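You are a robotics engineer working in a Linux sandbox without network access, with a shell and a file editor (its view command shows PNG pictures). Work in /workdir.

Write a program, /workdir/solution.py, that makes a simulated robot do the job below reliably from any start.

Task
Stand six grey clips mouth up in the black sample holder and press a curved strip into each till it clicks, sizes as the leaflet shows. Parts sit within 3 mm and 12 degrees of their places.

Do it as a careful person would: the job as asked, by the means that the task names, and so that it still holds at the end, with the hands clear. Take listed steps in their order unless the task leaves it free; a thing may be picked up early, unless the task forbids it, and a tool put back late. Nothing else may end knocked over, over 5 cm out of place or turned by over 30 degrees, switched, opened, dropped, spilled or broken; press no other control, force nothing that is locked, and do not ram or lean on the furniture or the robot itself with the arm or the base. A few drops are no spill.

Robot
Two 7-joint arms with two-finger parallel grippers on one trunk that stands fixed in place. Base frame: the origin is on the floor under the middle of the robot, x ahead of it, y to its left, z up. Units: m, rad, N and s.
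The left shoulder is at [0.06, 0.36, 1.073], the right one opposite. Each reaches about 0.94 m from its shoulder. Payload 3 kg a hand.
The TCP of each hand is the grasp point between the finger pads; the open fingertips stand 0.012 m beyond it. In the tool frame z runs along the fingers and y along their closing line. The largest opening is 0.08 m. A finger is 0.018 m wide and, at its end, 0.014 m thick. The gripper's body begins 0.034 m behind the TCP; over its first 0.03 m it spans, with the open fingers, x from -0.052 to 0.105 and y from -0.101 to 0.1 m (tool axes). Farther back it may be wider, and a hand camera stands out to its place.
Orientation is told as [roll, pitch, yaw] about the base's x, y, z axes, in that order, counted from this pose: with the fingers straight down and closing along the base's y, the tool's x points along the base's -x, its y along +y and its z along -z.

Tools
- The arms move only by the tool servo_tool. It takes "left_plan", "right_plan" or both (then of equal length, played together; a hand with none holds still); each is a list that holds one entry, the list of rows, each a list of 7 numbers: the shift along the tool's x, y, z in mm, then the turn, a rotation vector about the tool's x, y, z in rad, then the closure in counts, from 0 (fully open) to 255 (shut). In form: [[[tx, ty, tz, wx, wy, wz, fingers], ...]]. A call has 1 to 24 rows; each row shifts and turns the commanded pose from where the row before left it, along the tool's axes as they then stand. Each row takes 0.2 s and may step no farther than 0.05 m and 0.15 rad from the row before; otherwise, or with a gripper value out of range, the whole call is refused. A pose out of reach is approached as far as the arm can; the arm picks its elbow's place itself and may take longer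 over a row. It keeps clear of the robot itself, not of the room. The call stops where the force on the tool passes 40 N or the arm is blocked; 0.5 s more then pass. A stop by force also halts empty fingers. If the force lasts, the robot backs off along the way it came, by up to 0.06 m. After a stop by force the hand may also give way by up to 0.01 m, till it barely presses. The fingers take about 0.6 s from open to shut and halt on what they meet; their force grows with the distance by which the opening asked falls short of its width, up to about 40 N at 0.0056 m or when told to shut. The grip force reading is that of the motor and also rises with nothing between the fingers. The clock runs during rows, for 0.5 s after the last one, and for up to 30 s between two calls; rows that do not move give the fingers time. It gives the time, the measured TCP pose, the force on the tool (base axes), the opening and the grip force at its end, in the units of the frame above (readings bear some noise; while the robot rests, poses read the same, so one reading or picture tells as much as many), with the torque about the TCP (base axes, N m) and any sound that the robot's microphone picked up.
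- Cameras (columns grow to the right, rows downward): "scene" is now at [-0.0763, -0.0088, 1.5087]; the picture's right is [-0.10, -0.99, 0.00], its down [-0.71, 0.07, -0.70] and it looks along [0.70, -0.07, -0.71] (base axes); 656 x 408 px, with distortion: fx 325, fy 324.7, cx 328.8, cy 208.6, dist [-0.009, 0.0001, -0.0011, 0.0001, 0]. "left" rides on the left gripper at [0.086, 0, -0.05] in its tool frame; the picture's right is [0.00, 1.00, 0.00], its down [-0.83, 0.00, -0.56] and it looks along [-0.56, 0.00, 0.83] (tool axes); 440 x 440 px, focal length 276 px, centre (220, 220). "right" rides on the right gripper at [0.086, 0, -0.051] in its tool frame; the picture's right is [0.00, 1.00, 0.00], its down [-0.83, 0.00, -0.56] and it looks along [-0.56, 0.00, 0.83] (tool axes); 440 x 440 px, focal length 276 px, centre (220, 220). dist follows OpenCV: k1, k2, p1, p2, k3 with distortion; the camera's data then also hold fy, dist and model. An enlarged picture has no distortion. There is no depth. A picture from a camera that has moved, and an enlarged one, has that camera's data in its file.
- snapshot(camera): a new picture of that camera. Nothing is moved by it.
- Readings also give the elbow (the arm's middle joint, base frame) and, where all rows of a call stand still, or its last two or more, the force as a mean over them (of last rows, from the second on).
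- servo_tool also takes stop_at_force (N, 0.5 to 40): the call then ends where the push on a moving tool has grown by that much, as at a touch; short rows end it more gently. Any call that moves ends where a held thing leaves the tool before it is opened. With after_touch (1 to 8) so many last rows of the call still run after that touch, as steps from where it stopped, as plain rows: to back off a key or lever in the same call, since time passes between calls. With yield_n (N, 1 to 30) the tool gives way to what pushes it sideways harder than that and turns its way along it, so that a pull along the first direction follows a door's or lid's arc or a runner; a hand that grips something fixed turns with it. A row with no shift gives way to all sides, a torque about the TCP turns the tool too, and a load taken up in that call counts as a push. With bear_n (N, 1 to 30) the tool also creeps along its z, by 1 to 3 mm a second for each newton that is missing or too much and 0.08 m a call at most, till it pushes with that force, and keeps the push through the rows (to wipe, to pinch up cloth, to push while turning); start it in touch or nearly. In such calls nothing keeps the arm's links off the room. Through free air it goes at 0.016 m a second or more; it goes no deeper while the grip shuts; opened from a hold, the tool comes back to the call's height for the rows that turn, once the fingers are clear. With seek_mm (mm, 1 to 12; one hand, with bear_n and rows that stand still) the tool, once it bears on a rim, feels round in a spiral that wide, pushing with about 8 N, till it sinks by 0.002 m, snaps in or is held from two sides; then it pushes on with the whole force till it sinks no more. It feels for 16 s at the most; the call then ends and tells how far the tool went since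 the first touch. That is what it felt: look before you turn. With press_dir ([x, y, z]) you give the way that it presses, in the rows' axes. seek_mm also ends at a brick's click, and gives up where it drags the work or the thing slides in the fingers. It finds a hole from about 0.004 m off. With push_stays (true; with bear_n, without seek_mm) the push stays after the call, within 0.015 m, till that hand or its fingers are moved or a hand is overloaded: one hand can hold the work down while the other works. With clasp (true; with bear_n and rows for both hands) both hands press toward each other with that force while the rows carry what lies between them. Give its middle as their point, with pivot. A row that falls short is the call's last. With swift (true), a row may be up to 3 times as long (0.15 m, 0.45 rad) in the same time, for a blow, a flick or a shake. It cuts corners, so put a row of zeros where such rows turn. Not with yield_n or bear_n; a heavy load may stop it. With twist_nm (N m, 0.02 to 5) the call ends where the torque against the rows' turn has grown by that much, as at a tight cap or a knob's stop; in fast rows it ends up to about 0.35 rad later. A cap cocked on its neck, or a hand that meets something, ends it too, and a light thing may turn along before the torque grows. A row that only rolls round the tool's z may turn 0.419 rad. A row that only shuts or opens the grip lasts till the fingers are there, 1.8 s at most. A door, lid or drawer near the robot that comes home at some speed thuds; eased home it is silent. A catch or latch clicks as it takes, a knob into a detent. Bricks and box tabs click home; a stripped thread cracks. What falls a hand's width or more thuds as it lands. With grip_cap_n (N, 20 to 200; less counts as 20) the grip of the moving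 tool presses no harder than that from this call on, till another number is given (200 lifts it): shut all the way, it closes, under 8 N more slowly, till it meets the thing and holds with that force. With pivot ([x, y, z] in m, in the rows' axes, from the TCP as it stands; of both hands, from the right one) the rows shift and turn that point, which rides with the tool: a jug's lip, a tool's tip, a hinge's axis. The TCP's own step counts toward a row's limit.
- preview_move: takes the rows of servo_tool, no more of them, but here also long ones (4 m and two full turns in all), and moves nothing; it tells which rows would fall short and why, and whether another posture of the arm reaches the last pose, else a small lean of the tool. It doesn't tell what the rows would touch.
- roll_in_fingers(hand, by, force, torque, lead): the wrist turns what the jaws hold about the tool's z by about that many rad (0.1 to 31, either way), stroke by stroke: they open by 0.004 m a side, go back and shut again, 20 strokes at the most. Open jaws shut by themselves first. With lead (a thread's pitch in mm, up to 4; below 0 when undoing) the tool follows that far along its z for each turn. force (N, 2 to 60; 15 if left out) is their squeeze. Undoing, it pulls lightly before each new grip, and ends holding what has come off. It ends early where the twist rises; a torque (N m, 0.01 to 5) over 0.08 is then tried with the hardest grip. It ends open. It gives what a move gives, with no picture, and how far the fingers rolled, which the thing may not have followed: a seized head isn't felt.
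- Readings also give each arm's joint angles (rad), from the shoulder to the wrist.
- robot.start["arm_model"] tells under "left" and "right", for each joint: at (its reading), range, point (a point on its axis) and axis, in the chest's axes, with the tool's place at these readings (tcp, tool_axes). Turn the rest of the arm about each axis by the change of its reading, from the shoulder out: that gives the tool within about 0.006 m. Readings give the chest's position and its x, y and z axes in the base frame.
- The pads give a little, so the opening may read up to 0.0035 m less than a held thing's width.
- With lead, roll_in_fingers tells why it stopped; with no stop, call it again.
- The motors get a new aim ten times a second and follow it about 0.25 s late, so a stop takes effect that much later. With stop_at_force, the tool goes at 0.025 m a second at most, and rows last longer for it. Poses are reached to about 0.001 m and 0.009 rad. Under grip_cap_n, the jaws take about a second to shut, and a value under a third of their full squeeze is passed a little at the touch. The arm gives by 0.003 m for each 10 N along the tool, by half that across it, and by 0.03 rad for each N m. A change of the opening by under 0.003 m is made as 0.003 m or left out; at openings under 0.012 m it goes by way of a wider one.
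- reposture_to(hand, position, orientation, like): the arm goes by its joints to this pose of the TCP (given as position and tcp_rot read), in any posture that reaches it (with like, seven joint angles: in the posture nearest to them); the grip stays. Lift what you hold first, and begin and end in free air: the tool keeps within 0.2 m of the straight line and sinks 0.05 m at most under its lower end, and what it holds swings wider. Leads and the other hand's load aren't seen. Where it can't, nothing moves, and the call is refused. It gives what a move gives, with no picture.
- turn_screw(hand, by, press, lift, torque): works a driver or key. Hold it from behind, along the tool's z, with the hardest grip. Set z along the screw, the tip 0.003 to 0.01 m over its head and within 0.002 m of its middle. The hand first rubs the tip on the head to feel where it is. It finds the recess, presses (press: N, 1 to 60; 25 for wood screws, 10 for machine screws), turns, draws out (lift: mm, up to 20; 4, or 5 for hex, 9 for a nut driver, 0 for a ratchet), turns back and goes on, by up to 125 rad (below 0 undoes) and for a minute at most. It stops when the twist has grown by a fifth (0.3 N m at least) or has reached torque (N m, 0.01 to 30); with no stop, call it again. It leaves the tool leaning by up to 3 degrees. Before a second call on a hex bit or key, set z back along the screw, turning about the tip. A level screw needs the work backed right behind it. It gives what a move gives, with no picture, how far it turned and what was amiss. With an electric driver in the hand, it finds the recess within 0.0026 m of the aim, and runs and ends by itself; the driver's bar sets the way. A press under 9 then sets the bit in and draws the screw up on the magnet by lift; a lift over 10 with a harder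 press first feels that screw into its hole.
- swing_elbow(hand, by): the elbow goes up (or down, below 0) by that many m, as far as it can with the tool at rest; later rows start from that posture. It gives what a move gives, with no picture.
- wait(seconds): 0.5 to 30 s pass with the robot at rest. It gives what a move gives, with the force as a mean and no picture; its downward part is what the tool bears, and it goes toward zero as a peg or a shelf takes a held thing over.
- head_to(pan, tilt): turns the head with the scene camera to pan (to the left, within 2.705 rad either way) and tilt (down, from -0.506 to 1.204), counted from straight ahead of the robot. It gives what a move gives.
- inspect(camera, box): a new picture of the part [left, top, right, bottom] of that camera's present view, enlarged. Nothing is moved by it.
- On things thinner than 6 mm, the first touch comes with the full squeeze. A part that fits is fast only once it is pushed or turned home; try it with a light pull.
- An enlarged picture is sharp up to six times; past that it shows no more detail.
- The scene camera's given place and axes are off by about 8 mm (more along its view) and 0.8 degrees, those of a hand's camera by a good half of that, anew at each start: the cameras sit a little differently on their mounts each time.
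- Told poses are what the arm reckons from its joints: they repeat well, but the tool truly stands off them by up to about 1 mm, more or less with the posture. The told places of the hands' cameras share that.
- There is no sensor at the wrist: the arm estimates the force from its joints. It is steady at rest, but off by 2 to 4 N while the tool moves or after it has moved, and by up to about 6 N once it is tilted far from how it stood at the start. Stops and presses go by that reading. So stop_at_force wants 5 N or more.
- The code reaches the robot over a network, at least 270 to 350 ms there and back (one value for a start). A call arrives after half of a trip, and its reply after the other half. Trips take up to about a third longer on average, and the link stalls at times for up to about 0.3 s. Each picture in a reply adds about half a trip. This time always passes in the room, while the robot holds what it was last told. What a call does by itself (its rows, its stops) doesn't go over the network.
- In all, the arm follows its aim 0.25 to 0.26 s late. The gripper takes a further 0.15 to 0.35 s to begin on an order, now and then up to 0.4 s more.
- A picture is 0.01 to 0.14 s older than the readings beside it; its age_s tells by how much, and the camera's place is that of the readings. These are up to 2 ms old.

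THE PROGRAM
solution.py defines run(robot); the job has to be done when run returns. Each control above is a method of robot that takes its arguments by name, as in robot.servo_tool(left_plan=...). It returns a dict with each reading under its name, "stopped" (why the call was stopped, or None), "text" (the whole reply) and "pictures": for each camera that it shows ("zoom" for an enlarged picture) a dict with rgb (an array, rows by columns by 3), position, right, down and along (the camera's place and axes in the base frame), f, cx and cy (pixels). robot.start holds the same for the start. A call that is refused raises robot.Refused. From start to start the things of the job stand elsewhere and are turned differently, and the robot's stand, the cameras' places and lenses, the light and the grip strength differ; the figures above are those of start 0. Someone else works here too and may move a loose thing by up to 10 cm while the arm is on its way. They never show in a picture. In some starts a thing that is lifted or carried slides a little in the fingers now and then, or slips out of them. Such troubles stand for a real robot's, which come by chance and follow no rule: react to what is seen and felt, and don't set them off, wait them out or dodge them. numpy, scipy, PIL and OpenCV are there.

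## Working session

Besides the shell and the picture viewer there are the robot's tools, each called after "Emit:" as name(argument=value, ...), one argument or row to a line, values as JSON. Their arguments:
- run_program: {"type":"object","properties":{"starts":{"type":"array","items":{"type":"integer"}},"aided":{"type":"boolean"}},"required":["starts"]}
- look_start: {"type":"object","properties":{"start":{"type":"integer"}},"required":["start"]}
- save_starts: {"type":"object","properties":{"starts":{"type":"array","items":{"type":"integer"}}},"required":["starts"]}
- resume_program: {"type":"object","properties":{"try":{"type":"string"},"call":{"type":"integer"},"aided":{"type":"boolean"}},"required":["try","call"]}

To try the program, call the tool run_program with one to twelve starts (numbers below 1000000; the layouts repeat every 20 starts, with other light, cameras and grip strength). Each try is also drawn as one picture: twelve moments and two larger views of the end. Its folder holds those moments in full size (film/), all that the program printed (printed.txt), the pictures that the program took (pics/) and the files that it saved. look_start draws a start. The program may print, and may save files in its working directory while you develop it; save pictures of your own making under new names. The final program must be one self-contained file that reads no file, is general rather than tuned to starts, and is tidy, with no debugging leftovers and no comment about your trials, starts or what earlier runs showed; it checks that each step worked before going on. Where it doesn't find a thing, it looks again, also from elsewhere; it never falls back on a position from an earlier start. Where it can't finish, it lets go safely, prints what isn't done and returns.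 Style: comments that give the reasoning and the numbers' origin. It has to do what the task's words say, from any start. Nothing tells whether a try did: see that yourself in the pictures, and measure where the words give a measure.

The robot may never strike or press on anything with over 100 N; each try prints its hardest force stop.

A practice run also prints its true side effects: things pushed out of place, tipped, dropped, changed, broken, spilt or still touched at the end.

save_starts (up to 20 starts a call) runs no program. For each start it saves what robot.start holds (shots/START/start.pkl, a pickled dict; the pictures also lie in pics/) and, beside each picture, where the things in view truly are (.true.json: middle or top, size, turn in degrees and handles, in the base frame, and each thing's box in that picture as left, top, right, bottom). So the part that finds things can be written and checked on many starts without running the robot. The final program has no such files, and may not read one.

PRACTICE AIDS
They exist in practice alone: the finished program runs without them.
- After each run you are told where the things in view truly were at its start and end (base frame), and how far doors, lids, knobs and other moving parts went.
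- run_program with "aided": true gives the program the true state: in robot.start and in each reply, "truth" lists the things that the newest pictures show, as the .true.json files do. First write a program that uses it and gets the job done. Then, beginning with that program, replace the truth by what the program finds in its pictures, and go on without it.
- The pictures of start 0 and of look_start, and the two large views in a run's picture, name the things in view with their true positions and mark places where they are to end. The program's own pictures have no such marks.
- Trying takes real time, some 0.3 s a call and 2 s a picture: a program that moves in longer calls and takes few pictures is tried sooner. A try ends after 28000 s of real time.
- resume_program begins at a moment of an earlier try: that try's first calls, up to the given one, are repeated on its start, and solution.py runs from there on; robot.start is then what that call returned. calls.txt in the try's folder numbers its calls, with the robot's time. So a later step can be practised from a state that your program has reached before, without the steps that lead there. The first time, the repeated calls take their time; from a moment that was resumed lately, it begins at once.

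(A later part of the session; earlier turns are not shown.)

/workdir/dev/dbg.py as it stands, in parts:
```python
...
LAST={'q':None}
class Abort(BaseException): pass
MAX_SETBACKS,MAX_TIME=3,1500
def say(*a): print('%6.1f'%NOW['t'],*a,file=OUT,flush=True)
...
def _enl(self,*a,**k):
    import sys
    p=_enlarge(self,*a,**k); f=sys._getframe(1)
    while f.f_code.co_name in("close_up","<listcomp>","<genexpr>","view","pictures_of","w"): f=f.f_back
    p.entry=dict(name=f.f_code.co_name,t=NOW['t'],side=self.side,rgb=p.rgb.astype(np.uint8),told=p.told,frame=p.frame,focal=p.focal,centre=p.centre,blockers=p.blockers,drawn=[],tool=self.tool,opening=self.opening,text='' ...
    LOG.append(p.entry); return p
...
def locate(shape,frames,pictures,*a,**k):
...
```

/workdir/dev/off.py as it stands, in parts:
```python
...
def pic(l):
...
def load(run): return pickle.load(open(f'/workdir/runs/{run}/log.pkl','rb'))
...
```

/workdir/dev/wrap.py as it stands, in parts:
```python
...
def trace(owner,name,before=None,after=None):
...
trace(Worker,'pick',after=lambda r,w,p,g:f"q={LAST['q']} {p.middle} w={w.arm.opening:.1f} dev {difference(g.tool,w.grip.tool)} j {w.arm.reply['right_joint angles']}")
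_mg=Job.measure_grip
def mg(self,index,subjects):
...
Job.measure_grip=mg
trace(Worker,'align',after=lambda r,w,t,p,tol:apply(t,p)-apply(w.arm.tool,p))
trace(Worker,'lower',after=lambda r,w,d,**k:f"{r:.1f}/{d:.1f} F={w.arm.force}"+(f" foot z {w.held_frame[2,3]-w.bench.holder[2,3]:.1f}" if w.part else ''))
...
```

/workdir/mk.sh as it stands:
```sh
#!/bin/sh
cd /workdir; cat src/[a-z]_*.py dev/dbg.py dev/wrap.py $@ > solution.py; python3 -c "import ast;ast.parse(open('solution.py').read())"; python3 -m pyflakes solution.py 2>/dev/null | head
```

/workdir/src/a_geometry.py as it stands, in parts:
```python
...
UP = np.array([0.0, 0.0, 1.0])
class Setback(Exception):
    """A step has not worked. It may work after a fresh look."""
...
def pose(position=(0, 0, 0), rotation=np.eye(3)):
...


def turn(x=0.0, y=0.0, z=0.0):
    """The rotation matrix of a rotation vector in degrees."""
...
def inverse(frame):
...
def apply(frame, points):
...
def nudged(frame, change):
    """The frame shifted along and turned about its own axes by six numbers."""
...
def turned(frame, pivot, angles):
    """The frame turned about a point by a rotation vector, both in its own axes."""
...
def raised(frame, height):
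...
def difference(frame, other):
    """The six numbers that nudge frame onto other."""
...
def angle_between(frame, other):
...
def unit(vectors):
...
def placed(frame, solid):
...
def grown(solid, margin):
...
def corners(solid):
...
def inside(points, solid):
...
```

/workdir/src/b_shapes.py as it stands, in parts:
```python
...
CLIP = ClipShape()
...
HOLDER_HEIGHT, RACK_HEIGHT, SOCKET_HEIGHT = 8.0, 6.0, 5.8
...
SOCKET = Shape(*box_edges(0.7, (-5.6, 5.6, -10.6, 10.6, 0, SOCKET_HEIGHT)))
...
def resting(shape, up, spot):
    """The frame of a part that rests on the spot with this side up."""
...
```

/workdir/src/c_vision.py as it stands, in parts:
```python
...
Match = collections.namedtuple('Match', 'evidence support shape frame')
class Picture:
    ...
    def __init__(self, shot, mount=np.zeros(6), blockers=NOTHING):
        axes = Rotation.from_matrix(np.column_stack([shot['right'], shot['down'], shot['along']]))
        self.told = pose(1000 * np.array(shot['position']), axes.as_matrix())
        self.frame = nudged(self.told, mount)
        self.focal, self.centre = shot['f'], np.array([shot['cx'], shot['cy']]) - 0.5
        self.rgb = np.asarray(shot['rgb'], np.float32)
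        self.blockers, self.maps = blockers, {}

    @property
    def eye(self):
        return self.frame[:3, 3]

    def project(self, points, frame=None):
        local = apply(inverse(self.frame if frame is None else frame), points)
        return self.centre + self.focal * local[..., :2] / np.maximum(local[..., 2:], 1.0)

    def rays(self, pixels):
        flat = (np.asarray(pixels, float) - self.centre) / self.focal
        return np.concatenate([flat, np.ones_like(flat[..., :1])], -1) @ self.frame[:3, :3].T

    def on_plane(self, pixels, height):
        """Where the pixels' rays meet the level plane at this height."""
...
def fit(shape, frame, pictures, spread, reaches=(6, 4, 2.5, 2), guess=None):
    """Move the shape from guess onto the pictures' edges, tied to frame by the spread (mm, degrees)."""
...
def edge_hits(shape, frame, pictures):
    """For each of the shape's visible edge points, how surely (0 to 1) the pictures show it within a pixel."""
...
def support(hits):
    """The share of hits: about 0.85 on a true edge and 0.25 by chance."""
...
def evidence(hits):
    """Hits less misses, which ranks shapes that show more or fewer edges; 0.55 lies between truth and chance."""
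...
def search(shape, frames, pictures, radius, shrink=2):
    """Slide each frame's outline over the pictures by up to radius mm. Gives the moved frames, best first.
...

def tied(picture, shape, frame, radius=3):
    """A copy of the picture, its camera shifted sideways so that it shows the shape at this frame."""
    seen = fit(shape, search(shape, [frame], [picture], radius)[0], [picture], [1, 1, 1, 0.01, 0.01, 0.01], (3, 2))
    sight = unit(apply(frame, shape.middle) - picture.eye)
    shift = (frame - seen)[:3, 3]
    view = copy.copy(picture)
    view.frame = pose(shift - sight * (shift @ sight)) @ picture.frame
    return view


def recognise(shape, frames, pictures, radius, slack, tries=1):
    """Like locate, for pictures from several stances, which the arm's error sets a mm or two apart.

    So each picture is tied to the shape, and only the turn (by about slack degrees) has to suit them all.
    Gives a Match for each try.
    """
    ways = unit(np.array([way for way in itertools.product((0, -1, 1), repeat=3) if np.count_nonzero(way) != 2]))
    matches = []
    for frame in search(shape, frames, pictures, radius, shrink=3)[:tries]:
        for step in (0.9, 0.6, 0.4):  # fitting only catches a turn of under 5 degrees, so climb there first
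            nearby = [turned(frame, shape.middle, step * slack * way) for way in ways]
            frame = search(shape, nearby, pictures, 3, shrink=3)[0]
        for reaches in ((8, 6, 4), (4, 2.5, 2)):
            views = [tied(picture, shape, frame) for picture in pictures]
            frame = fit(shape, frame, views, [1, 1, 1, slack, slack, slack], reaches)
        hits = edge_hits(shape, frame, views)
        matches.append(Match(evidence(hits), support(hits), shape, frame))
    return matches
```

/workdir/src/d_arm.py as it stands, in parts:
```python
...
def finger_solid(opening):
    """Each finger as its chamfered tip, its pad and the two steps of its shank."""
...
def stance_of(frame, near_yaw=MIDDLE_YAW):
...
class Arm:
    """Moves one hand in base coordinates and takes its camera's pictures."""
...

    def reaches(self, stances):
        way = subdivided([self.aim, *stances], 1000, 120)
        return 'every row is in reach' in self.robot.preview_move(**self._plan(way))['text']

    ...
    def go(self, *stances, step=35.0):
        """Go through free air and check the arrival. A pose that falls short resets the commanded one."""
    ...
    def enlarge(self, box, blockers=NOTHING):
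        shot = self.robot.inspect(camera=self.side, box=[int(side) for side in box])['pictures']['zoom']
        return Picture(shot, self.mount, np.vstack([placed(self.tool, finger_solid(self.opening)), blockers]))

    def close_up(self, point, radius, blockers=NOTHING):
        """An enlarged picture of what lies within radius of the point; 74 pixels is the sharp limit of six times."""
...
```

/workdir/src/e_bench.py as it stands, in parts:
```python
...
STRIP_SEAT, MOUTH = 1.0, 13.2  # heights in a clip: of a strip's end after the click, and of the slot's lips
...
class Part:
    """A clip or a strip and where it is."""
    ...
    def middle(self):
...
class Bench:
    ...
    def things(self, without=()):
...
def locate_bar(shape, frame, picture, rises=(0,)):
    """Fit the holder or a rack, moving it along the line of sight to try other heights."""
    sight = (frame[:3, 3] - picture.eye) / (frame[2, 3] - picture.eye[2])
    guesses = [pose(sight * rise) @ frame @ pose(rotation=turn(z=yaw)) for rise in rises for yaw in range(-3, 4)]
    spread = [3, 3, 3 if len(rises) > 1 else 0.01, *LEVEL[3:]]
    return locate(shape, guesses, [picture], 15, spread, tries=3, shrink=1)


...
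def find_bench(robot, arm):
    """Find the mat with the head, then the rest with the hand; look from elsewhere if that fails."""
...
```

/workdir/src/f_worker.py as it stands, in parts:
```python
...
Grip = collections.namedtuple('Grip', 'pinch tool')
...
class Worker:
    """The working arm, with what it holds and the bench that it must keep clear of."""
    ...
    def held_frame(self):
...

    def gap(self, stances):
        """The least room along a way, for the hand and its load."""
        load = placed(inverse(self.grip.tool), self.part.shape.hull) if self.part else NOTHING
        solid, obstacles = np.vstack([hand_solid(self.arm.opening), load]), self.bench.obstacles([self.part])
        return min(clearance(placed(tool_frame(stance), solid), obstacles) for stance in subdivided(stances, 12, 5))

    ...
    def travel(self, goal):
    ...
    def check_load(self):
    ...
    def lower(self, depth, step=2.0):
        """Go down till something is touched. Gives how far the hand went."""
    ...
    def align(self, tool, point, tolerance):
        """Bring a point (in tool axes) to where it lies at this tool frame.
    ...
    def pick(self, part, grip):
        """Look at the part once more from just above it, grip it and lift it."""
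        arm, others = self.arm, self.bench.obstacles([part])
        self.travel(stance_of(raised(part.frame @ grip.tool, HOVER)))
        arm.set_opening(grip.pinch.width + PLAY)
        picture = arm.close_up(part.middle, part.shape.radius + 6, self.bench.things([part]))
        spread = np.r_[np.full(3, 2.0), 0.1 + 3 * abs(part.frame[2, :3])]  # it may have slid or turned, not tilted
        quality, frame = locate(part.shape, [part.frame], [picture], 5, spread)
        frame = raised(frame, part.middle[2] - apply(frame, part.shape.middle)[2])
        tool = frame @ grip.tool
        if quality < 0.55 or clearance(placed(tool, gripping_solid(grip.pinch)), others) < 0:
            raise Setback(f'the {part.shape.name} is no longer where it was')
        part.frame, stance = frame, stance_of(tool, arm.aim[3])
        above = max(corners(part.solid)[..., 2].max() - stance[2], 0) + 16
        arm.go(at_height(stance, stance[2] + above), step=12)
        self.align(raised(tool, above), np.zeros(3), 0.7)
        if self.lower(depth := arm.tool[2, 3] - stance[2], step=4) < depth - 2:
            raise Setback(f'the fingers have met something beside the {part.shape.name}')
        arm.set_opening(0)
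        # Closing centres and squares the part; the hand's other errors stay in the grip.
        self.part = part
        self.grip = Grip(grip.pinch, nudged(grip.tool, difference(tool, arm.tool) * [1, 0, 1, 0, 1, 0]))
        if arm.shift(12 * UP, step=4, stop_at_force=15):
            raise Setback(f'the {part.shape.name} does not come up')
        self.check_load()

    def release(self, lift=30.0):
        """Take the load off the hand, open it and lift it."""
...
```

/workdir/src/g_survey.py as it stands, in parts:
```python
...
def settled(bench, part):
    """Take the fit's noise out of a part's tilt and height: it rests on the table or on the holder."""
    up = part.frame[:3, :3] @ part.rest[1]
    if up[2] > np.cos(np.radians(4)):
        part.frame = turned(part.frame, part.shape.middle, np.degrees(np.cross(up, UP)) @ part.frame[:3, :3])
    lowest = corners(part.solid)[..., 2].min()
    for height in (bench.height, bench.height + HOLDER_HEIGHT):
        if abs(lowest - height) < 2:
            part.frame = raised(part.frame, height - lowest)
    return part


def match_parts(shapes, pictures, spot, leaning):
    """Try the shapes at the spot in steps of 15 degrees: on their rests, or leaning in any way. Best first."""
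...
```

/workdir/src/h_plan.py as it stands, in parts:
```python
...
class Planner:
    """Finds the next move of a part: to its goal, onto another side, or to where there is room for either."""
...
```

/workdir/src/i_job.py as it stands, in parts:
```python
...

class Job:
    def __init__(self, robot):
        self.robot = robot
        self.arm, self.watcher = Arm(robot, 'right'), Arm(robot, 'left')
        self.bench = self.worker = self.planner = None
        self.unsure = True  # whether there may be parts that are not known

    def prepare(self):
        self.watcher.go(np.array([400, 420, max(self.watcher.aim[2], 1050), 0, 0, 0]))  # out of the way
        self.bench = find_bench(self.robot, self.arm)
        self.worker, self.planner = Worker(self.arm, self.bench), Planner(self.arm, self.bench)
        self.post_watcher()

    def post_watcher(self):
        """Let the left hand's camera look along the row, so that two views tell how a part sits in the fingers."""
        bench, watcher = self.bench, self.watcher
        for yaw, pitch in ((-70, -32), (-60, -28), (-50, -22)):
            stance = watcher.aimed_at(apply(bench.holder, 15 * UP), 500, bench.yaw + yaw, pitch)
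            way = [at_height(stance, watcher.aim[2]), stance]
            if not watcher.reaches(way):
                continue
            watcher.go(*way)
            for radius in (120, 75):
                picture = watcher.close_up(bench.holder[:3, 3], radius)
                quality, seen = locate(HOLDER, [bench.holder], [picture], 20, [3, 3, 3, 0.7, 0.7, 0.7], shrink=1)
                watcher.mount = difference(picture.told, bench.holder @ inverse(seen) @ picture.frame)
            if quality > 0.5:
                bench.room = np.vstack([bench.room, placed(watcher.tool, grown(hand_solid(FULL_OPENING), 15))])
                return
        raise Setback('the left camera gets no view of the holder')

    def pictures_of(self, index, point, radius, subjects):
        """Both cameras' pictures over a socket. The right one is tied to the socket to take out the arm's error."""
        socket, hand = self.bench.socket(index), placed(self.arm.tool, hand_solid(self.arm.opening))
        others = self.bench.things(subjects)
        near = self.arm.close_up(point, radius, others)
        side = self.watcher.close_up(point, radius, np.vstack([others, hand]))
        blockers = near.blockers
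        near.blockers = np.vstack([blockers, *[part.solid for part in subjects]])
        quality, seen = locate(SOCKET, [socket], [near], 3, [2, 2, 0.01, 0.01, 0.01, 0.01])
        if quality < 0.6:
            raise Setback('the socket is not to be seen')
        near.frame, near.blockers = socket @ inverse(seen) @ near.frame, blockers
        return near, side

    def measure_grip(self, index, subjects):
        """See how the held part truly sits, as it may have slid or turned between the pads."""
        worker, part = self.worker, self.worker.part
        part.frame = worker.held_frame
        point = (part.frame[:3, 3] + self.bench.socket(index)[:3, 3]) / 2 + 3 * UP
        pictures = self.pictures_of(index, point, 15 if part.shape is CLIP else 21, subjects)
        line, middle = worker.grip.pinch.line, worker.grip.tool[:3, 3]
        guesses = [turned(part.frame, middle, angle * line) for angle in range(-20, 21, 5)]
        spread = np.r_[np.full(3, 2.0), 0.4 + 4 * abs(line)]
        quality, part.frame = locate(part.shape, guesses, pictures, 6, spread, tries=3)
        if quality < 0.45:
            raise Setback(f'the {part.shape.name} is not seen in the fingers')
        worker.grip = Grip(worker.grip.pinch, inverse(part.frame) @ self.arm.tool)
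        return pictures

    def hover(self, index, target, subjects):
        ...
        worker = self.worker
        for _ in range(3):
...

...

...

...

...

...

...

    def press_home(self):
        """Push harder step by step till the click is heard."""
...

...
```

```bash
cd /workdir && cp -r src old/src_019 && python3 - <<'E'
import re
def sub(f,a,b,c=1):
    s=open(f).read(); assert a in s,(f,a); open(f,'w').write(s.replace(a,b,c))
f='src/c_vision.py'
s=open(f).read()
i=s.index('def tied(')
s=s[:i]+'''def tied(picture, shape, frame, radius=3):
    """A copy of the picture, its camera shifted so that it shows the shape at this frame."""
    seen = fit(shape, search(shape, [frame], [picture], radius)[0], [picture], [2, 2, 2, 0.01, 0.01, 0.01], (5, 3, 2))
    view = copy.copy(picture)
    view.frame = pose((frame - seen)[:3, 3]) @ picture.frame
    return view


def slid(frame, point, eye, rise):
    """The frame moved along the line of sight to a point, so that it rises by this much and looks the same."""
    return pose((point - eye) * rise / (point - eye)[2]) @ frame


def recognise(shape, frames, pictures, radius, slack, tries=1):
    """Like locate, for pictures from several stances, which the arm's error sets a mm or two apart.

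    So each picture is tied to the shape, and only the turn (by about slack degrees) has to suit them all.
    Gives a Match for each try, at the mean of the places that the pictures tell.
    """
    ways = unit(np.array([way for way in itertools.product((0, -1, 1), repeat=3) if np.count_nonzero(way) != 2]))
    matches = []
    for frame in search(shape, frames, pictures, radius, shrink=3)[:tries]:
        for step in (0.9, 0.6, 0.4):  # fitting only catches a turn of under 5 degrees, so climb there first
            nearby = [turned(frame, shape.middle, step * slack * way) for way in ways]
            frame = search(shape, nearby, pictures, 3, shrink=3)[0]
        for reaches in ((8, 6, 4), (4, 2.5, 2)):
            views = [tied(picture, shape, frame) for picture in pictures]
            frame = fit(shape, frame, views, [1, 1, 1, slack, slack, slack], reaches)
        hits = edge_hits(shape, frame, views)
        shift = np.mean([picture.eye - view.eye for picture, view in zip(pictures, views)], axis=0)
        matches.append(Match(evidence(hits), support(hits), shape, pose(shift) @ frame))
    return matches


'''
open(f,'w').write(s)

f='src/e_bench.py'
sub(f,'''    @property
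    def rest(self):''','''    @property
    def bottom(self):
        return corners(self.solid)[..., 2].min()

    @property
    def rest(self):''')
sub(f,'''    sight = (frame[:3, 3] - picture.eye) / (frame[2, 3] - picture.eye[2])
    guesses = [pose(sight * rise) @ frame @ pose(rotation=turn(z=yaw)) for rise in rises for yaw in range(-3, 4)]
''','''    guesses = [slid(frame, frame[:3, 3], picture.eye, rise) @ pose(rotation=turn(z=yaw))
               for rise in rises for yaw in range(-3, 4)]
''')

f='src/g_survey.py'
sub(f,'''    lowest = corners(part.solid)[..., 2].min()
    for height in (bench.height, bench.height + HOLDER_HEIGHT):
        if abs(lowest - height) < 2:
            part.frame = raised(part.frame, height - lowest)
''','''    for height in (bench.height, bench.height + HOLDER_HEIGHT):
        if abs(part.bottom - height) < 2.5:
            part.frame = raised(part.frame, height - part.bottom)
''')
E
cat > dev/v20.py <<'E'
exec(open('dev/off.py').read())
import time
T={'018_start0':([-1.61,-4.14,4.3,-0.2,-0.06,-0.06],[(615,-61,740,-35),(778,-183,740,175),(770,-330,740,154),(723,-235,748,146),(599,-30,740,-23),(577,-65,740,138)],[710,-200,748]),
'019_start1':([-3.44,-2.98,-4.36,0.09,-0.08,-0.4],[(608,-306,740,47),(682,-133,740,25),(481,-199,740,143),(667,-252,740,-56),(680,46,740,-153),(548,-111,740,-151)],[610,-100,748]),
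'019_start3':([-0.11,-0.81,-0.92,0.23,0.18,-0.14],[(760,-111,740,128),(742,30,740,104),(588,-142,740,-149),(637,43,740,-107),(664,-252,740,-57),(800,-240,740,100)],[710,-100,748])}
ims=[]
for run,(mount,clips,H) in T.items():
    print(run); L=[l for l in load(run) if 'rgb' in l]
    for i,l in enumerate(L[:90]):
        if l['name']=='examine' and abs(stance_of(l['tool'])[3])<5 and L[i+1]['name']=='examine' and abs(stance_of(L[i+1]['tool'])[3])>5:
            P=[pic(k) for k in L[i:i+2]]
            for p in P: p.frame=nudged(p.told,np.array(mount))
            c=P[0].on_plane([220,220],745); on=abs(c[0]-H[0])<28 and abs(c[1]-H[1])<120
            if on: c=P[0].on_plane([220,220],753)
            t0=time.time(); M=match_parts([CLIP],P,np.r_[c[:2],748 if on else 740],False); b=M[0]
            x,y,z,yaw=min(clips,key=lambda k:np.hypot(k[0]-c[0],k[1]-c[1]))
            print(i,c,'%.2f %.0f'%(b.support,b.evidence),'rival',[int(m.evidence) for m in M if angle_between(m.frame,b.frame)>30][:2],difference(pose([x,y,z],turn(z=yaw)),b.frame),'bottom %.1f'%Part(CLIP,b.frame).bottom,'%.1fs'%(time.time()-t0))
E
python3 dev/v20.py
```

```text
018_start0
26 [ 724.77 -234.13  753.  ] 0.82 267 rival [63, -13] [-0.5  -0.19 -0.46 -0.21  0.12  0.2 ] bottom 747.5 2.6s
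28 [612.98 -58.87 745.  ] 0.79 242 rival [181, 162] [ 0.22  0.51 -0.38  0.16 -0.13 -0.34] bottom 739.6 2.8s
30 [574.28 -62.66 745.  ] 0.89 356 rival [126, 122] [-0.38 -0.71 -0.38 -0.37  0.1  -0.44] bottom 739.6 2.9s
32 [596.61 -28.66 745.  ] 0.85 302 rival [234, 234] [-0.07  0.43 -0.44  0.22 -0.21  0.1 ] bottom 739.5 3.0s
34 [ 778.95 -182.15  745.  ] 0.86 302 rival [144, -87] [-0.71 -0.03 -0.38 -0.25  0.14 -0.23] bottom 739.6 3.5s
36 [ 769.17 -330.68  745.  ] 0.84 309 rival [115, 58] [ 0.02 -0.17 -0.29 -0.15  0.19 -0.43] bottom 739.7 3.0s
47 [ 711.56 -108.15  753.  ] 0.62 10 rival [0, -14] [ 76.72 -74.18   7.   -74.3   63.51  69.94] bottom 739.7 2.0s
57 [ 681.72 -116.93  753.  ] 0.89 11 rival [9, 2] [109.15  -2.74 -11.39 -86.44 -27.98  27.23] bottom 726.3 1.9s
60 [ 715.46 -108.41  753.  ] 0.62 10 rival [0, -30] [ 77.04 -77.35   5.87 -73.5   65.51  71.77] bottom 738.6 1.8s
64 [ 682.82 -167.26  753.  ] 0.39 -103 rival [-142, -177] [ 76.07 -27.69  36.26 -89.32  62.18 101.58] bottom 776.8 2.3s
66 [ 682.32 -145.42  753.  ] 0.80 9 rival [8, -223] [ 71.16 -71.56 -21.35 -86.57 -31.24  24.06] bottom 723.6 2.1s
68 [ 682.98 -197.21  753.  ] 0.15 1 rival [0, -3] [  40.64   -7.62   -7.54  -34.51  106.76 -115.85] bottom 737.6 1.9s
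70 [ 683.42 -284.5   753.  ] 0.92 11 rival [0, -216] [-13.74  57.38 -18.77 -84.7  -32.48  20.27] bottom 726.0 2.2s
72 [ 683.08 -175.11  753.  ] 0.00 0 rival [0, -1] [  56.47  -30.43   -4.62   34.01 -111.23 -105.19] bottom 740.4 2.3s
74 [ 682.22 -218.05  753.  ] 0.33 -205 rival [-236, -253] [ 47.76  -2.91   8.33 -43.   -83.64 -44.48] bottom 748.9 2.4s
76 [ 683.28 -157.85  753.  ] 0.00 0 rival [-146, -206] [  78.17  -62.83   -5.88   32.16 -107.87 -107.41] bottom 739.8 2.3s
78 [ 683.52 -129.39  753.  ] 0.31 -215 rival [-227, -232] [ 94.07 -19.45  22.8   92.07 -51.18  95.31] bottom 755.5 2.6s
88 [ 681.52 -168.8   753.  ] 0.37 -138 rival [-159, -162] [ 61.7  -17.44  27.67  93.22 -51.68  94.48] bottom 768.3 2.3s
019_start1
26 [ 607.84 -307.86  745.  ] 0.89 336 rival [204, 186] [-1.28 -0.67 -0.58 -0.12  0.04  0.27] bottom 739.4 2.2s
28 [680.54  48.96 745.  ] 0.92 366 rival [214, 211] [-0.14  0.65 -0.75  0.04  0.06  0.22] bottom 739.2 2.1s
30 [ 683.5  -132.49  745.  ] 0.87 315 rival [193, 184] [-0.54 -0.29 -0.85 -0.04 -0.06 -0.24] bottom 739.1 2.2s
35 [ 668.44 -253.77  745.  ] 0.93 383 rival [325, 312] [ 0.99 -0.24 -0.84  0.26 -0.13 -0.27] bottom 739.1 2.9s
38 [ 546.85 -110.53  745.  ] 0.92 352 rival [198, 116] [ 0.12  1.57 -0.97  0.02  0.06  0.02] bottom 739.0 2.6s
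40 [ 478.81 -200.63  745.  ] 0.92 383 rival [162, 151] [-0.49  0.56 -0.8  -0.23  0.08  0.54] bottom 739.2 2.5s
53 [572.69  -6.   745.  ] 0.91 358 rival [285, 125] [-70.19 -79.73  -0.77   0.26   0.06  61.23] bottom 739.2 2.5s
71 [ 546.31 -110.66  745.  ] 0.92 354 rival [207, 201] [-0.05  1.44 -1.02  0.04  0.08 -0.  ] bottom 739.0 2.4s
019_start3
26 [744.46  32.81 745.  ] 0.81 269 rival [67, 31] [ 0.05  0.33  1.03 -0.21 -0.03  0.34] bottom 741.0 2.3s
28 [ 762.56 -110.69  745.  ] 0.83 292 rival [84, 82] [-0.14 -0.18  0.82 -0.25 -0.01 -0.45] bottom 740.8 2.2s
30 [ 802.22 -241.78  745.  ] 0.83 302 rival [84, 71] [ 0.01 -0.29  0.97 -0.23 -0.    0.28] bottom 741.0 2.9s
32 [637.94  45.82 745.  ] 0.84 264 rival [210, 118] [-0.12 -0.22  0.82  0.18  0.01 -0.34] bottom 740.8 2.1s
34 [ 588.54 -141.59  745.  ] 0.86 302 rival [166, 102] [ 0.06  0.45  0.48 -0.13  0.    0.61] bottom 740.5 2.1s
36 [ 664.63 -253.92  745.  ] 0.90 354 rival [298, 290] [-0.03 -0.37  0.67  0.23  0.02 -0.29] bottom 740.7 2.3s
49 [678.77 -16.49 745.  ] 0.82 18 rival [17, 4] [ 37.51  81.56 -11.87  16.05 -85.65  14.9 ] bottom 720.9 2.0s
77 [678.31 -16.56 745.  ] 0.92 22 rival [21, 7] [ 32.67  73.78  -5.51 -11.41  91.15  17.4 ] bottom 726.8 2.0s
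```

```bash
cd /workdir && grep -n "def slid\|def tied\|def bottom" src/*.py && diff -rq src old/src_019; sed -n '/^def settled/,/^def read_rack/p' src/g_survey.py
```

```text
src/c_vision.py:190:def tied(picture, shape, frame, radius=3):
src/c_vision.py:198:def slid(frame, point, eye, rise):
src/e_bench.py:27:    def bottom(self):
Files src/c_vision.py and old/src_019/c_vision.py differ
Files src/e_bench.py and old/src_019/e_bench.py differ
Files src/g_survey.py and old/src_019/g_survey.py differ
def settled(bench, part):
    """Take the fit's noise out of a part's tilt and height: it rests on the table or on the holder."""
    up = part.frame[:3, :3] @ part.rest[1]
    if up[2] > np.cos(np.radians(4)):
        part.frame = turned(part.frame, part.shape.middle, np.degrees(np.cross(up, UP)) @ part.frame[:3, :3])
    for height in (bench.height, bench.height + HOLDER_HEIGHT):
        if abs(part.bottom - height) < 2.5:
            part.frame = raised(part.frame, height - part.bottom)
    return part


def match_parts(shapes, pictures, spot, leaning):
    """Try the shapes at the spot in steps of 15 degrees: on their rests, or leaning in any way. Best first."""
    heights, angles = np.linspace(-1, 1, 180), np.arange(180) * np.pi * (3 - np.sqrt(5))  # an even net on a ball
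    net = np.c_[np.sqrt(1 - heights ** 2)[:, None] * np.c_[np.cos(angles), np.sin(angles)], heights]
    matches = []
    for shape in shapes:
        poses = [resting(shape, up, np.zeros(3)) for up in (net if leaning else [up for _, up in shape.rests])]
        guesses = [pose(spot, turn(z=yaw)) @ each for yaw in range(0, 360, 15) for each in poses]
        matches += recognise(shape, guesses, pictures, 7 + 0.4 * shape.radius, slack=8, tries=16 if leaning else 8)
    return sorted(matches, key=lambda match: -match.evidence)


def examine(worker, point, shapes):
    """Look at a point from more and more sides till one part in one pose clearly fits best. Gives it, or None."""
    bench, pictures, best = worker.bench, [], None
    on_fixture = inside(point[None], grown(bench.fixtures, 6))[0]
    spot = np.r_[point[:2], bench.height + HOLDER_HEIGHT * on_fixture]
    reach = max(shape.radius for shape in shapes)
    for yaw in (0, 70, -50, 130, 35):
        if not worker.view(spot + 5 * UP, yaw):
            continue
        pictures.append(worker.arm.close_up(spot + 5 * UP, 1.3 * reach + 9, bench.things()))
        if len(pictures) < 2:
            continue
        for leaning in (False, True):
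            best, *others = match_parts(shapes, pictures, spot, leaning)
            if best.support > 0.7:
                break
        rivals = [match.evidence for match in others
                  if match.shape is not best.shape or angle_between(match.frame, best.frame) > 30]
        if best.support < 0.55 or best.support > 0.7 and best.evidence > max([20, *rivals]) + 25:
            break
    if best and best.support > 0.65 and best.evidence > 45:
        return settled(bench, Part(best.shape, best.frame))
    return None


def read_rack(worker):
```

```bash
cd /workdir && python3 - <<'E'
def sub(f,a,b,c=1):
    s=open(f).read(); assert a in s,(f,a); open(f,'w').write(s.replace(a,b,c))
f='src/g_survey.py'
s=open(f).read()
a,b=s.index('def match_parts'),s.index('def read_rack')
s=s[:a]+'''def match_parts(bench, shapes, pictures, spot, leaning):
    """Try the shapes at the spot in steps of 15 degrees: on their rests, or leaning in any way.

    Gives the matches that show enough of a part and that neither sink into the table nor float over the sockets.
    """
    heights, angles = np.linspace(-1, 1, 180), np.arange(180) * np.pi * (3 - np.sqrt(5))  # an even net on a ball
    net = np.c_[np.sqrt(1 - heights ** 2)[:, None] * np.c_[np.cos(angles), np.sin(angles)], heights]
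    matches = []
    for shape in shapes:
        poses = [resting(shape, up, np.zeros(3)) for up in (net if leaning else [up for _, up in shape.rests])]
        guesses = [pose(spot, turn(z=yaw)) @ each for yaw in range(0, 360, 15) for each in poses]
        matches += recognise(shape, guesses, pictures, 11 + 0.4 * shape.radius, slack=8, tries=16 if leaning else 8)
    return [match for match in matches if match.evidence > 45 and match.support > 0.65
            and -3 < Part(match.shape, match.frame).bottom - bench.height < 25]


def examine(worker, point, shapes):
    """Look at a point from more and more sides till one part in one pose clearly fits best. Gives it, or None."""
    bench, pictures, part = worker.bench, [], None
    on_fixture = inside(point[None], grown(bench.fixtures, 6))[0]
    spot = np.r_[point[:2], bench.height + HOLDER_HEIGHT * on_fixture]
    reach = max(shape.radius for shape in shapes)
    for yaw in (0, 70, -50, 130, 35):
        if not worker.view(spot + 5 * UP, yaw):
            continue
        pictures.append(worker.arm.close_up(spot + 5 * UP, 1.3 * reach + 12, bench.things()))
        if len(pictures) < 2:
            continue
        matches = match_parts(bench, shapes, pictures, spot, leaning=False)
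        if not any(match.support > 0.76 for match in matches):
            matches += match_parts(bench, shapes, pictures, spot, leaning=True)
        if not matches:
            if len(pictures) > 2:
                return None
            continue
        best = max(matches, key=lambda match: match.evidence)
        part = settled(bench, Part(best.shape, best.frame))
        spot = np.r_[part.middle[:2], part.bottom]
        if best.support > 0.72 and all(match.evidence < best.evidence - 30 for match in matches
                                       if match.shape is not best.shape or angle_between(match.frame, best.frame) > 30):
            break
    return part


'''+s[b:]
open(f,'w').write(s)

f='src/f_worker.py'
sub(f,'''        frame = raised(frame, part.middle[2] - apply(frame, part.shape.middle)[2])
''','''        middle = apply(frame, part.shape.middle)
        frame = slid(frame, middle, picture.eye, part.middle[2] - middle[2])
''')
sub(f,'''    def gap(self, stances):''','''    def note_held(self, frame):
        """Take this as the held part's true frame."""
        self.part.frame, self.grip = frame, Grip(self.grip.pinch, inverse(frame) @ self.arm.tool)

    def gap(self, stances):''')

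f='src/i_job.py'
s=open(f).read()
a,b=s.index('class Job:'),s.index('    def press_home')
s=s[:a]+'''class Job:
    def __init__(self, robot):
        self.robot, self.arm = robot, Arm(robot, 'right')
        self.bench = self.worker = self.planner = None
        self.unsure = True  # whether there may be parts that are not known

    def prepare(self):
        idle = Arm(self.robot, 'left')
        idle.go(np.array([400, 420, max(idle.aim[2], 1050), 0, 0, 0]))  # out of the way
        self.bench = find_bench(self.robot, self.arm)
        self.worker, self.planner = Worker(self.arm, self.bench), Planner(self.arm, self.bench)

    def look_at(self, index, height, radius, subjects):
        """A close picture over a socket. It is tied to the socket, which takes out the arm's and camera's errors."""
        socket = self.bench.socket(index)
        picture = self.arm.close_up(apply(socket, height * UP), radius, self.bench.things(subjects))
        blockers = picture.blockers
        picture.blockers = np.vstack([self.arm.fingers, *[part.solid for part in self.bench.parts]])
        picture = tied(picture, SOCKET, socket)
        if support(edge_hits(SOCKET, socket, [picture])) < 0.55:
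            raise Setback('the socket is not to be seen')
        picture.blockers = blockers
        return picture

    def feel_foot(self, index):
        """Stand the held part on the holder beside the socket, to learn how far it reaches below the hand."""
        bench, worker, part = self.bench, self.worker, self.worker.part
        places = [pose(bench.holder[:3, 0] * x) @ bench.goal(part.shape, index) for x in (-16, 14)]
        place = max(places, key=lambda place: min(worker.gap([stance_of(raised(place, 4) @ worker.grip.tool)]), 1))
        worker.travel(stance_of(raised(place, 12) @ worker.grip.tool))
        if worker.lower(22) > 21:
            raise Setback(f'the {part.shape.name} is not felt in the fingers')
        self.arm.shift(-1.5 * UP)  # the stop has backed off a little
        part.frame = worker.held_frame
        worker.note_held(raised(part.frame, bench.holder[2, 3] - part.bottom))

    def hover(self, index, target, subjects):
        """Bring the held part over its socket and see how it truly sits in the fingers. Gives the picture.

        A picture leaves open where along the line of sight the part is; the height found by touch settles that.
        """
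        worker, part, line = self.worker, self.worker.part, self.worker.grip.pinch.line
        for _ in range(3):
            self.feel_foot(index)
            worker.travel(stance_of(target @ worker.grip.tool))
            part.frame = worker.held_frame
            bottom = part.bottom
            picture = self.look_at(index, bottom - self.bench.holder[2, 3], 21, [part, *subjects])
            guesses = [turned(part.frame, worker.grip.tool[:3, 3], angle * line) for angle in range(-20, 21, 5)]
            spread = np.r_[np.full(3, 2.0), 0.4 + 4 * abs(line)]
            quality, part.frame = locate(part.shape, guesses, [picture], 8, spread, tries=3)
            if quality < 0.45:
                raise Setback(f'the {part.shape.name} is not seen in the fingers')
            worker.note_held(slid(part.frame, part.frame[:3, 3], picture.eye, bottom - part.bottom))
            if abs(difference(target, part.frame)).max() < 5:
                break
        return picture

    def seen_fitted(self, part, index):
        """Look whether the part stands at its goal, and note where exactly."""
        goal = self.bench.goal(part.shape, index)
        part.frame = goal
        picture = self.look_at(index, 7 if part.shape is CLIP else 16, 18 if part.shape is CLIP else 30, [part])
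        quality, frame = locate(part.shape, [goal], [picture], 3, [1, 1, 1, 3, 3, 3])
        error = abs(difference(goal, frame))
        if quality < 0.5 or error[:3].max() > 2 or error[3:].max() > 9:
            raise Setback(f'the {part.shape.name} does not stand as it should')
        part.frame, part.socket = frame, index

    def stand_clip(self, index):
        worker, clip, goal = self.worker, self.worker.part, self.bench.goal(CLIP, index)
        for _ in range(4):
            self.hover(index, raised(goal, SOCKET_HEIGHT + 4), [])
            tool = raised(goal, SOCKET_HEIGHT + 2) @ worker.grip.tool
            self.arm.go(stance_of(tool))
            worker.align(tool, inverse(worker.grip.tool)[:3, 3], np.array([0.35, 0.35, 1.0]))
            worker.lower(SOCKET_HEIGHT + 8)
            worker.check_load()
            if worker.held_frame[2, 3] - goal[2, 3] < 2:
                worker.release(20)
                return self.seen_fitted(clip, index)
        raise Setback('the clip does not go into its socket')

    def enter_clip(self, index, clip, sidestep):
        """Thread the held strip into the clip. Tells whether it got down to the catch.

        The slotted face is 3.4 mm taller than the band behind it. So the strip enters a little behind the
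        slot, where there is room, and is then laid against that face, which guides it past the band.
        """
        worker, strip = self.worker, self.worker.part
        upright = self.bench.socket(index)[:3, :3]
        picture = self.hover(index, pose(apply(clip.frame, (MOUTH + 5) * UP), upright), [clip])
        picture.blockers = np.vstack([picture.blockers, strip.solid])
        quality, frame = locate(CLIP, [clip.frame], [picture], 3, [1, 0.3, 0.05, 3, 2, 3])
        if quality < 0.5:
            raise Setback('the clip is no longer in its socket')
        clip.frame = frame
        mouth = pose(apply(frame, MOUTH * UP), upright)
        tool = mouth @ pose([0.7, sidestep, 2]) @ worker.grip.tool
        self.arm.go(stance_of(tool))
        worker.align(tool, inverse(worker.grip.tool)[:3, 3], np.array([0.45, 0.22, 1.0]))

        def depth():
            return mouth[2, 3] - worker.held_frame[2, 3]

        worker.lower(2.2 - depth(), step=1.5)
        self.arm.shift(upright @ [-1, 0, 0])
        worker.lower(15)
        worker.check_load()
        return depth() > 8

'''+s[b:]
open(f,'w').write(s)

f='src/d_arm.py'
sub(f,'''    def reaches(self, stances):''','''    @property
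    def fingers(self):
        return placed(self.tool, finger_solid(self.opening))

    def reaches(self, stances):''')
sub(f,"np.vstack([placed(self.tool, finger_solid(self.opening)), blockers])","np.vstack([self.fingers, blockers])")

f='dev/wrap.py'
s=open(f).read()
s='\n'.join(l for l in s.split('\n') if 'post_watcher' not in l)
a,b=s.index('_mg=Job.measure_grip'),s.index("trace(Worker,'align'")
s=s[:a]+'''_nh=Worker.note_held
def nh(self,frame):
    import sys
    who=sys._getframe(1).f_code.co_name
    say(who,'moved by',difference(self.held_frame,frame),'free fit',difference(frame,self.part.frame)[:3] if who=='hover' else '','q',LAST['q'],'F',self.arm.force,'w %.1f'%self.arm.opening); _nh(self,frame)
Worker.note_held=nh
_al=Worker.align
def al(self,tool,point,tol):
    errs=[]; _f=self.arm.follow
    def f(st,**k):
        e0=apply(tool,point)-apply(self.arm.tool,point); a0=self.arm.aim.copy(); r=_f(st,**k); errs.append(f"{e0}>{(self.arm.aim-a0)[:3]}{'o' if len(st)>1 else ''}"); return r
    self.arm.follow=f
    try: _al(self,tool,point,tol)
    finally: del self.arm.follow
    if errs: say('  tries',' '.join(errs))
Worker.align=al
'''+s[b:]
open(f,'w').write(s)
sub('dev/dbg.py','"pictures_of"','"look_at"')
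sub('dev/dbg.py','MAX_SETBACKS,MAX_TIME=3,1500','MAX_SETBACKS,MAX_TIME=4,1800')
E
./mk.sh
```

```text
(no output)
```

Emit:
run_program(
  starts=[1,3],
)

```text
start 1: the program ran to its end; ended at 802 s after 601 calls; force stops 0; side effects: none; picture: runs/020_start1/film.png
truly, at the start (base frame, m): upright grey clip middle [0.608, -0.306, 0.747], turned 47.0 degrees; upright grey clip middle [0.682, -0.133, 0.747], turned 25.0 degrees; upright grey clip middle [0.481, -0.199, 0.747], turned 143.0 degrees; upright grey clip middle [0.667, -0.252, 0.747], turned -56.0 degrees; upright grey clip middle [0.68, 0.046, 0.747], turned -153.0 degrees; upright grey clip middle [0.548, -0.111, 0.747], turned -151.0 degrees; short sample strip middle [0.712, -0.154, 0.762], turned -90.0 degrees; short sample strip middle [0.712, -0.046, 0.762], turned -90.0 degrees; medium sample strip middle [0.717, -0.19, 0.765], turned -90.0 degrees; medium sample strip middle [0.717, -0.082, 0.765], turned -90.0 degrees; long sample strip middle [0.725, -0.01, 0.768], turned -90.0 degrees; long sample strip middle [0.725, -0.118, 0.768], turned -90.0 degrees; ink pad middle [0.41, -0.598, 0.828], turned -180.0 degrees; white sample box lid flap middle [0.495, 0.16, 0.741], turned to 0.0 degrees (shut 90.0, open 0.0); white sample box right lid wing middle [0.379, 0.252, 0.741], turned to 0.0 degrees (shut 90.0, open 0.0); white sample box lid middle [0.495, 0.256, 0.741], turned to 0.0 degrees (shut 90.0, open 0.0)
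truly, at the end (base frame, m): upright grey clip middle [0.61, -0.19, 0.755], turned -90.0 degrees; upright grey clip middle [0.61, -0.045, 0.755], turned -90.0 degrees; upright grey clip middle [0.61, -0.154, 0.755], turned -90.0 degrees; upright grey clip middle [0.61, -0.117, 0.755], turned -90.0 degrees; upright grey clip middle [0.611, -0.01, 0.755], turned -90.0 degrees; upright grey clip middle [0.61, -0.082, 0.755], turned -90.0 degrees; short sample strip middle [0.667, -0.069, 0.746], turned 78.0 degrees; short sample strip middle [0.619, -0.01, 0.765], turned -90.0 degrees; medium sample strip middle [0.717, -0.19, 0.765], turned -90.0 degrees; medium sample strip middle [0.717, -0.082, 0.765], turned -90.0 degrees; long sample strip middle [0.725, -0.01, 0.768], turned -90.0 degrees; long sample strip middle [0.725, -0.118, 0.768], turned -90.0 degrees; leaflet middle [0.844, -0.13, 0.873], turned -90.0 degrees; white sample box lid flap middle [0.495, 0.16, 0.741], turned to 0.0 degrees (shut 90.0, open 0.0); white sample box right side middle [0.369, 0.462, 0.741], turned to 0.0 degrees (shut 90.0, open 0.0); white sample box right back ear middle [0.369, 0.357, 0.741], turned to 0.0 degrees (shut 90.0, open 0.0)
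truly, parts that move: white sample box lid flap turns from 90 (shut) to 0 (open) degrees: 0 at the start, 0 to 0 on the way, 0 at the end; white sample box right lid wing turns from 90 (shut) to 0 (open) degrees: 0 at the start, 0 to 0 on the way, 0 at the end; white sample box lid turns from 90 (shut) to 0 (open) degrees: 0 at the start, 0 to 0 on the way, 0 at the end; white sample box right side turns from 90 (shut) to 0 (open) degrees: 0 at the start, 0 to 0 on the way, 0 at the end; white sample box right back ear turns from 90 (shut) to 0 (open) degrees: 0 at the start, 0 to 0 on the way, 0 at the end; white sample box back wall turns from 90 (shut) to 0 (open) degrees: -0 at the start, -0 to -0 on the way, -0 at the end; white sample box left lid wing turns from 90 (shut) to 0 (open) degrees: 0 at the start, 0 to 0 on the way, 0 at the end

start 3: the program ran to its end; ended at 776 s after 584 calls; force stops 0; side effects: none; picture: runs/020_start3/film.png
truly, at the start (base frame, m): upright grey clip middle [0.76, -0.111, 0.747], turned 128.0 degrees; upright grey clip middle [0.742, 0.03, 0.747], turned 104.0 degrees; upright grey clip middle [0.588, -0.142, 0.747], turned -149.0 degrees; upright grey clip middle [0.637, 0.043, 0.747], turned -107.0 degrees; upright grey clip middle [0.664, -0.252, 0.747], turned -57.0 degrees; upright grey clip middle [0.8, -0.24, 0.747], turned 100.0 degrees; short sample strip middle [0.812, -0.154, 0.762], turned -90.0 degrees; short sample strip middle [0.812, -0.046, 0.762], turned -90.0 degrees; medium sample strip middle [0.817, -0.19, 0.765], turned -90.0 degrees; medium sample strip middle [0.817, -0.082, 0.765], turned -90.0 degrees; long sample strip middle [0.825, -0.01, 0.768], turned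 -90.0 degrees; long sample strip middle [0.825, -0.118, 0.768], turned -90.0 degrees; white sample box right lid wing middle [0.479, 0.253, 0.741], turned to 0.0 degrees (shut 90.0, open 0.0); white sample box lid middle [0.595, 0.256, 0.741], turned to 0.0 degrees (shut 90.0, open 0.0); white sample box lid flap middle [0.595, 0.16, 0.741], turned to 0.0 degrees (shut 90.0, open 0.0); white sample box right back ear middle [0.469, 0.357, 0.741], turned to 0.0 degrees (shut 90.0, open 0.0)
truly, at the end (base frame, m): upright grey clip middle [0.71, -0.045, 0.755], turned -90.0 degrees; upright grey clip middle [0.71, -0.009, 0.755], turned -90.0 degrees; upright grey clip middle [0.71, -0.082, 0.755], turned -90.0 degrees; upright grey clip middle [0.71, -0.189, 0.755], turned -89.0 degrees; upright grey clip middle [0.71, -0.118, 0.755], turned -90.0 degrees; upright grey clip middle [0.71, -0.154, 0.755], turned -90.0 degrees; short sample strip middle [0.812, -0.154, 0.762], turned -90.0 degrees; short sample strip middle [0.731, -0.013, 0.745], turned -132.0 degrees; medium sample strip middle [0.817, -0.082, 0.765], turned -90.0 degrees; long sample strip middle [0.825, -0.01, 0.768], turned -90.0 degrees; long sample strip middle [0.825, -0.118, 0.768], turned -90.0 degrees; white sample box lid flap middle [0.595, 0.16, 0.741], turned to 0.0 degrees (shut 90.0, open 0.0); leaflet middle [0.944, -0.13, 0.873], turned -90.0 degrees; white sample box left lid wing middle [0.71, 0.253, 0.741], turned to 0.0 degrees (shut 90.0, open 0.0); yellow packet middle [0.8, 0.252, 0.75], turned -85.0 degrees; white sample box lid middle [0.595, 0.256, 0.741], turned to 0.0 degrees (shut 90.0, open 0.0)
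truly, parts that move: white sample box right lid wing turns from 90 (shut) to 0 (open) degrees: 0 at the start, 0 to 0 on the way, 0 at the end; white sample box lid turns from 90 (shut) to 0 (open) degrees: 0 at the start, 0 to 0 on the way, 0 at the end; white sample box lid flap turns from 90 (shut) to 0 (open) degrees: 0 at the start, 0 to 0 on the way, 0 at the end; white sample box right back ear turns from 90 (shut) to 0 (open) degrees: 0 at the start, 0 to 0 on the way, 0 at the end; white sample box right side turns from 90 (shut) to 0 (open) degrees: 0 at the start, 0 to 0 on the way, 0 at the end; white sample box right front ear turns from 90 (shut) to 0 (open) degrees: -0 at the start, -0 to -0 on the way, -0 at the end; white sample box left lid wing turns from 90 (shut) to 0 (open) degrees: 0 at the start, 0 to 0 on the way, 0 at the end
```

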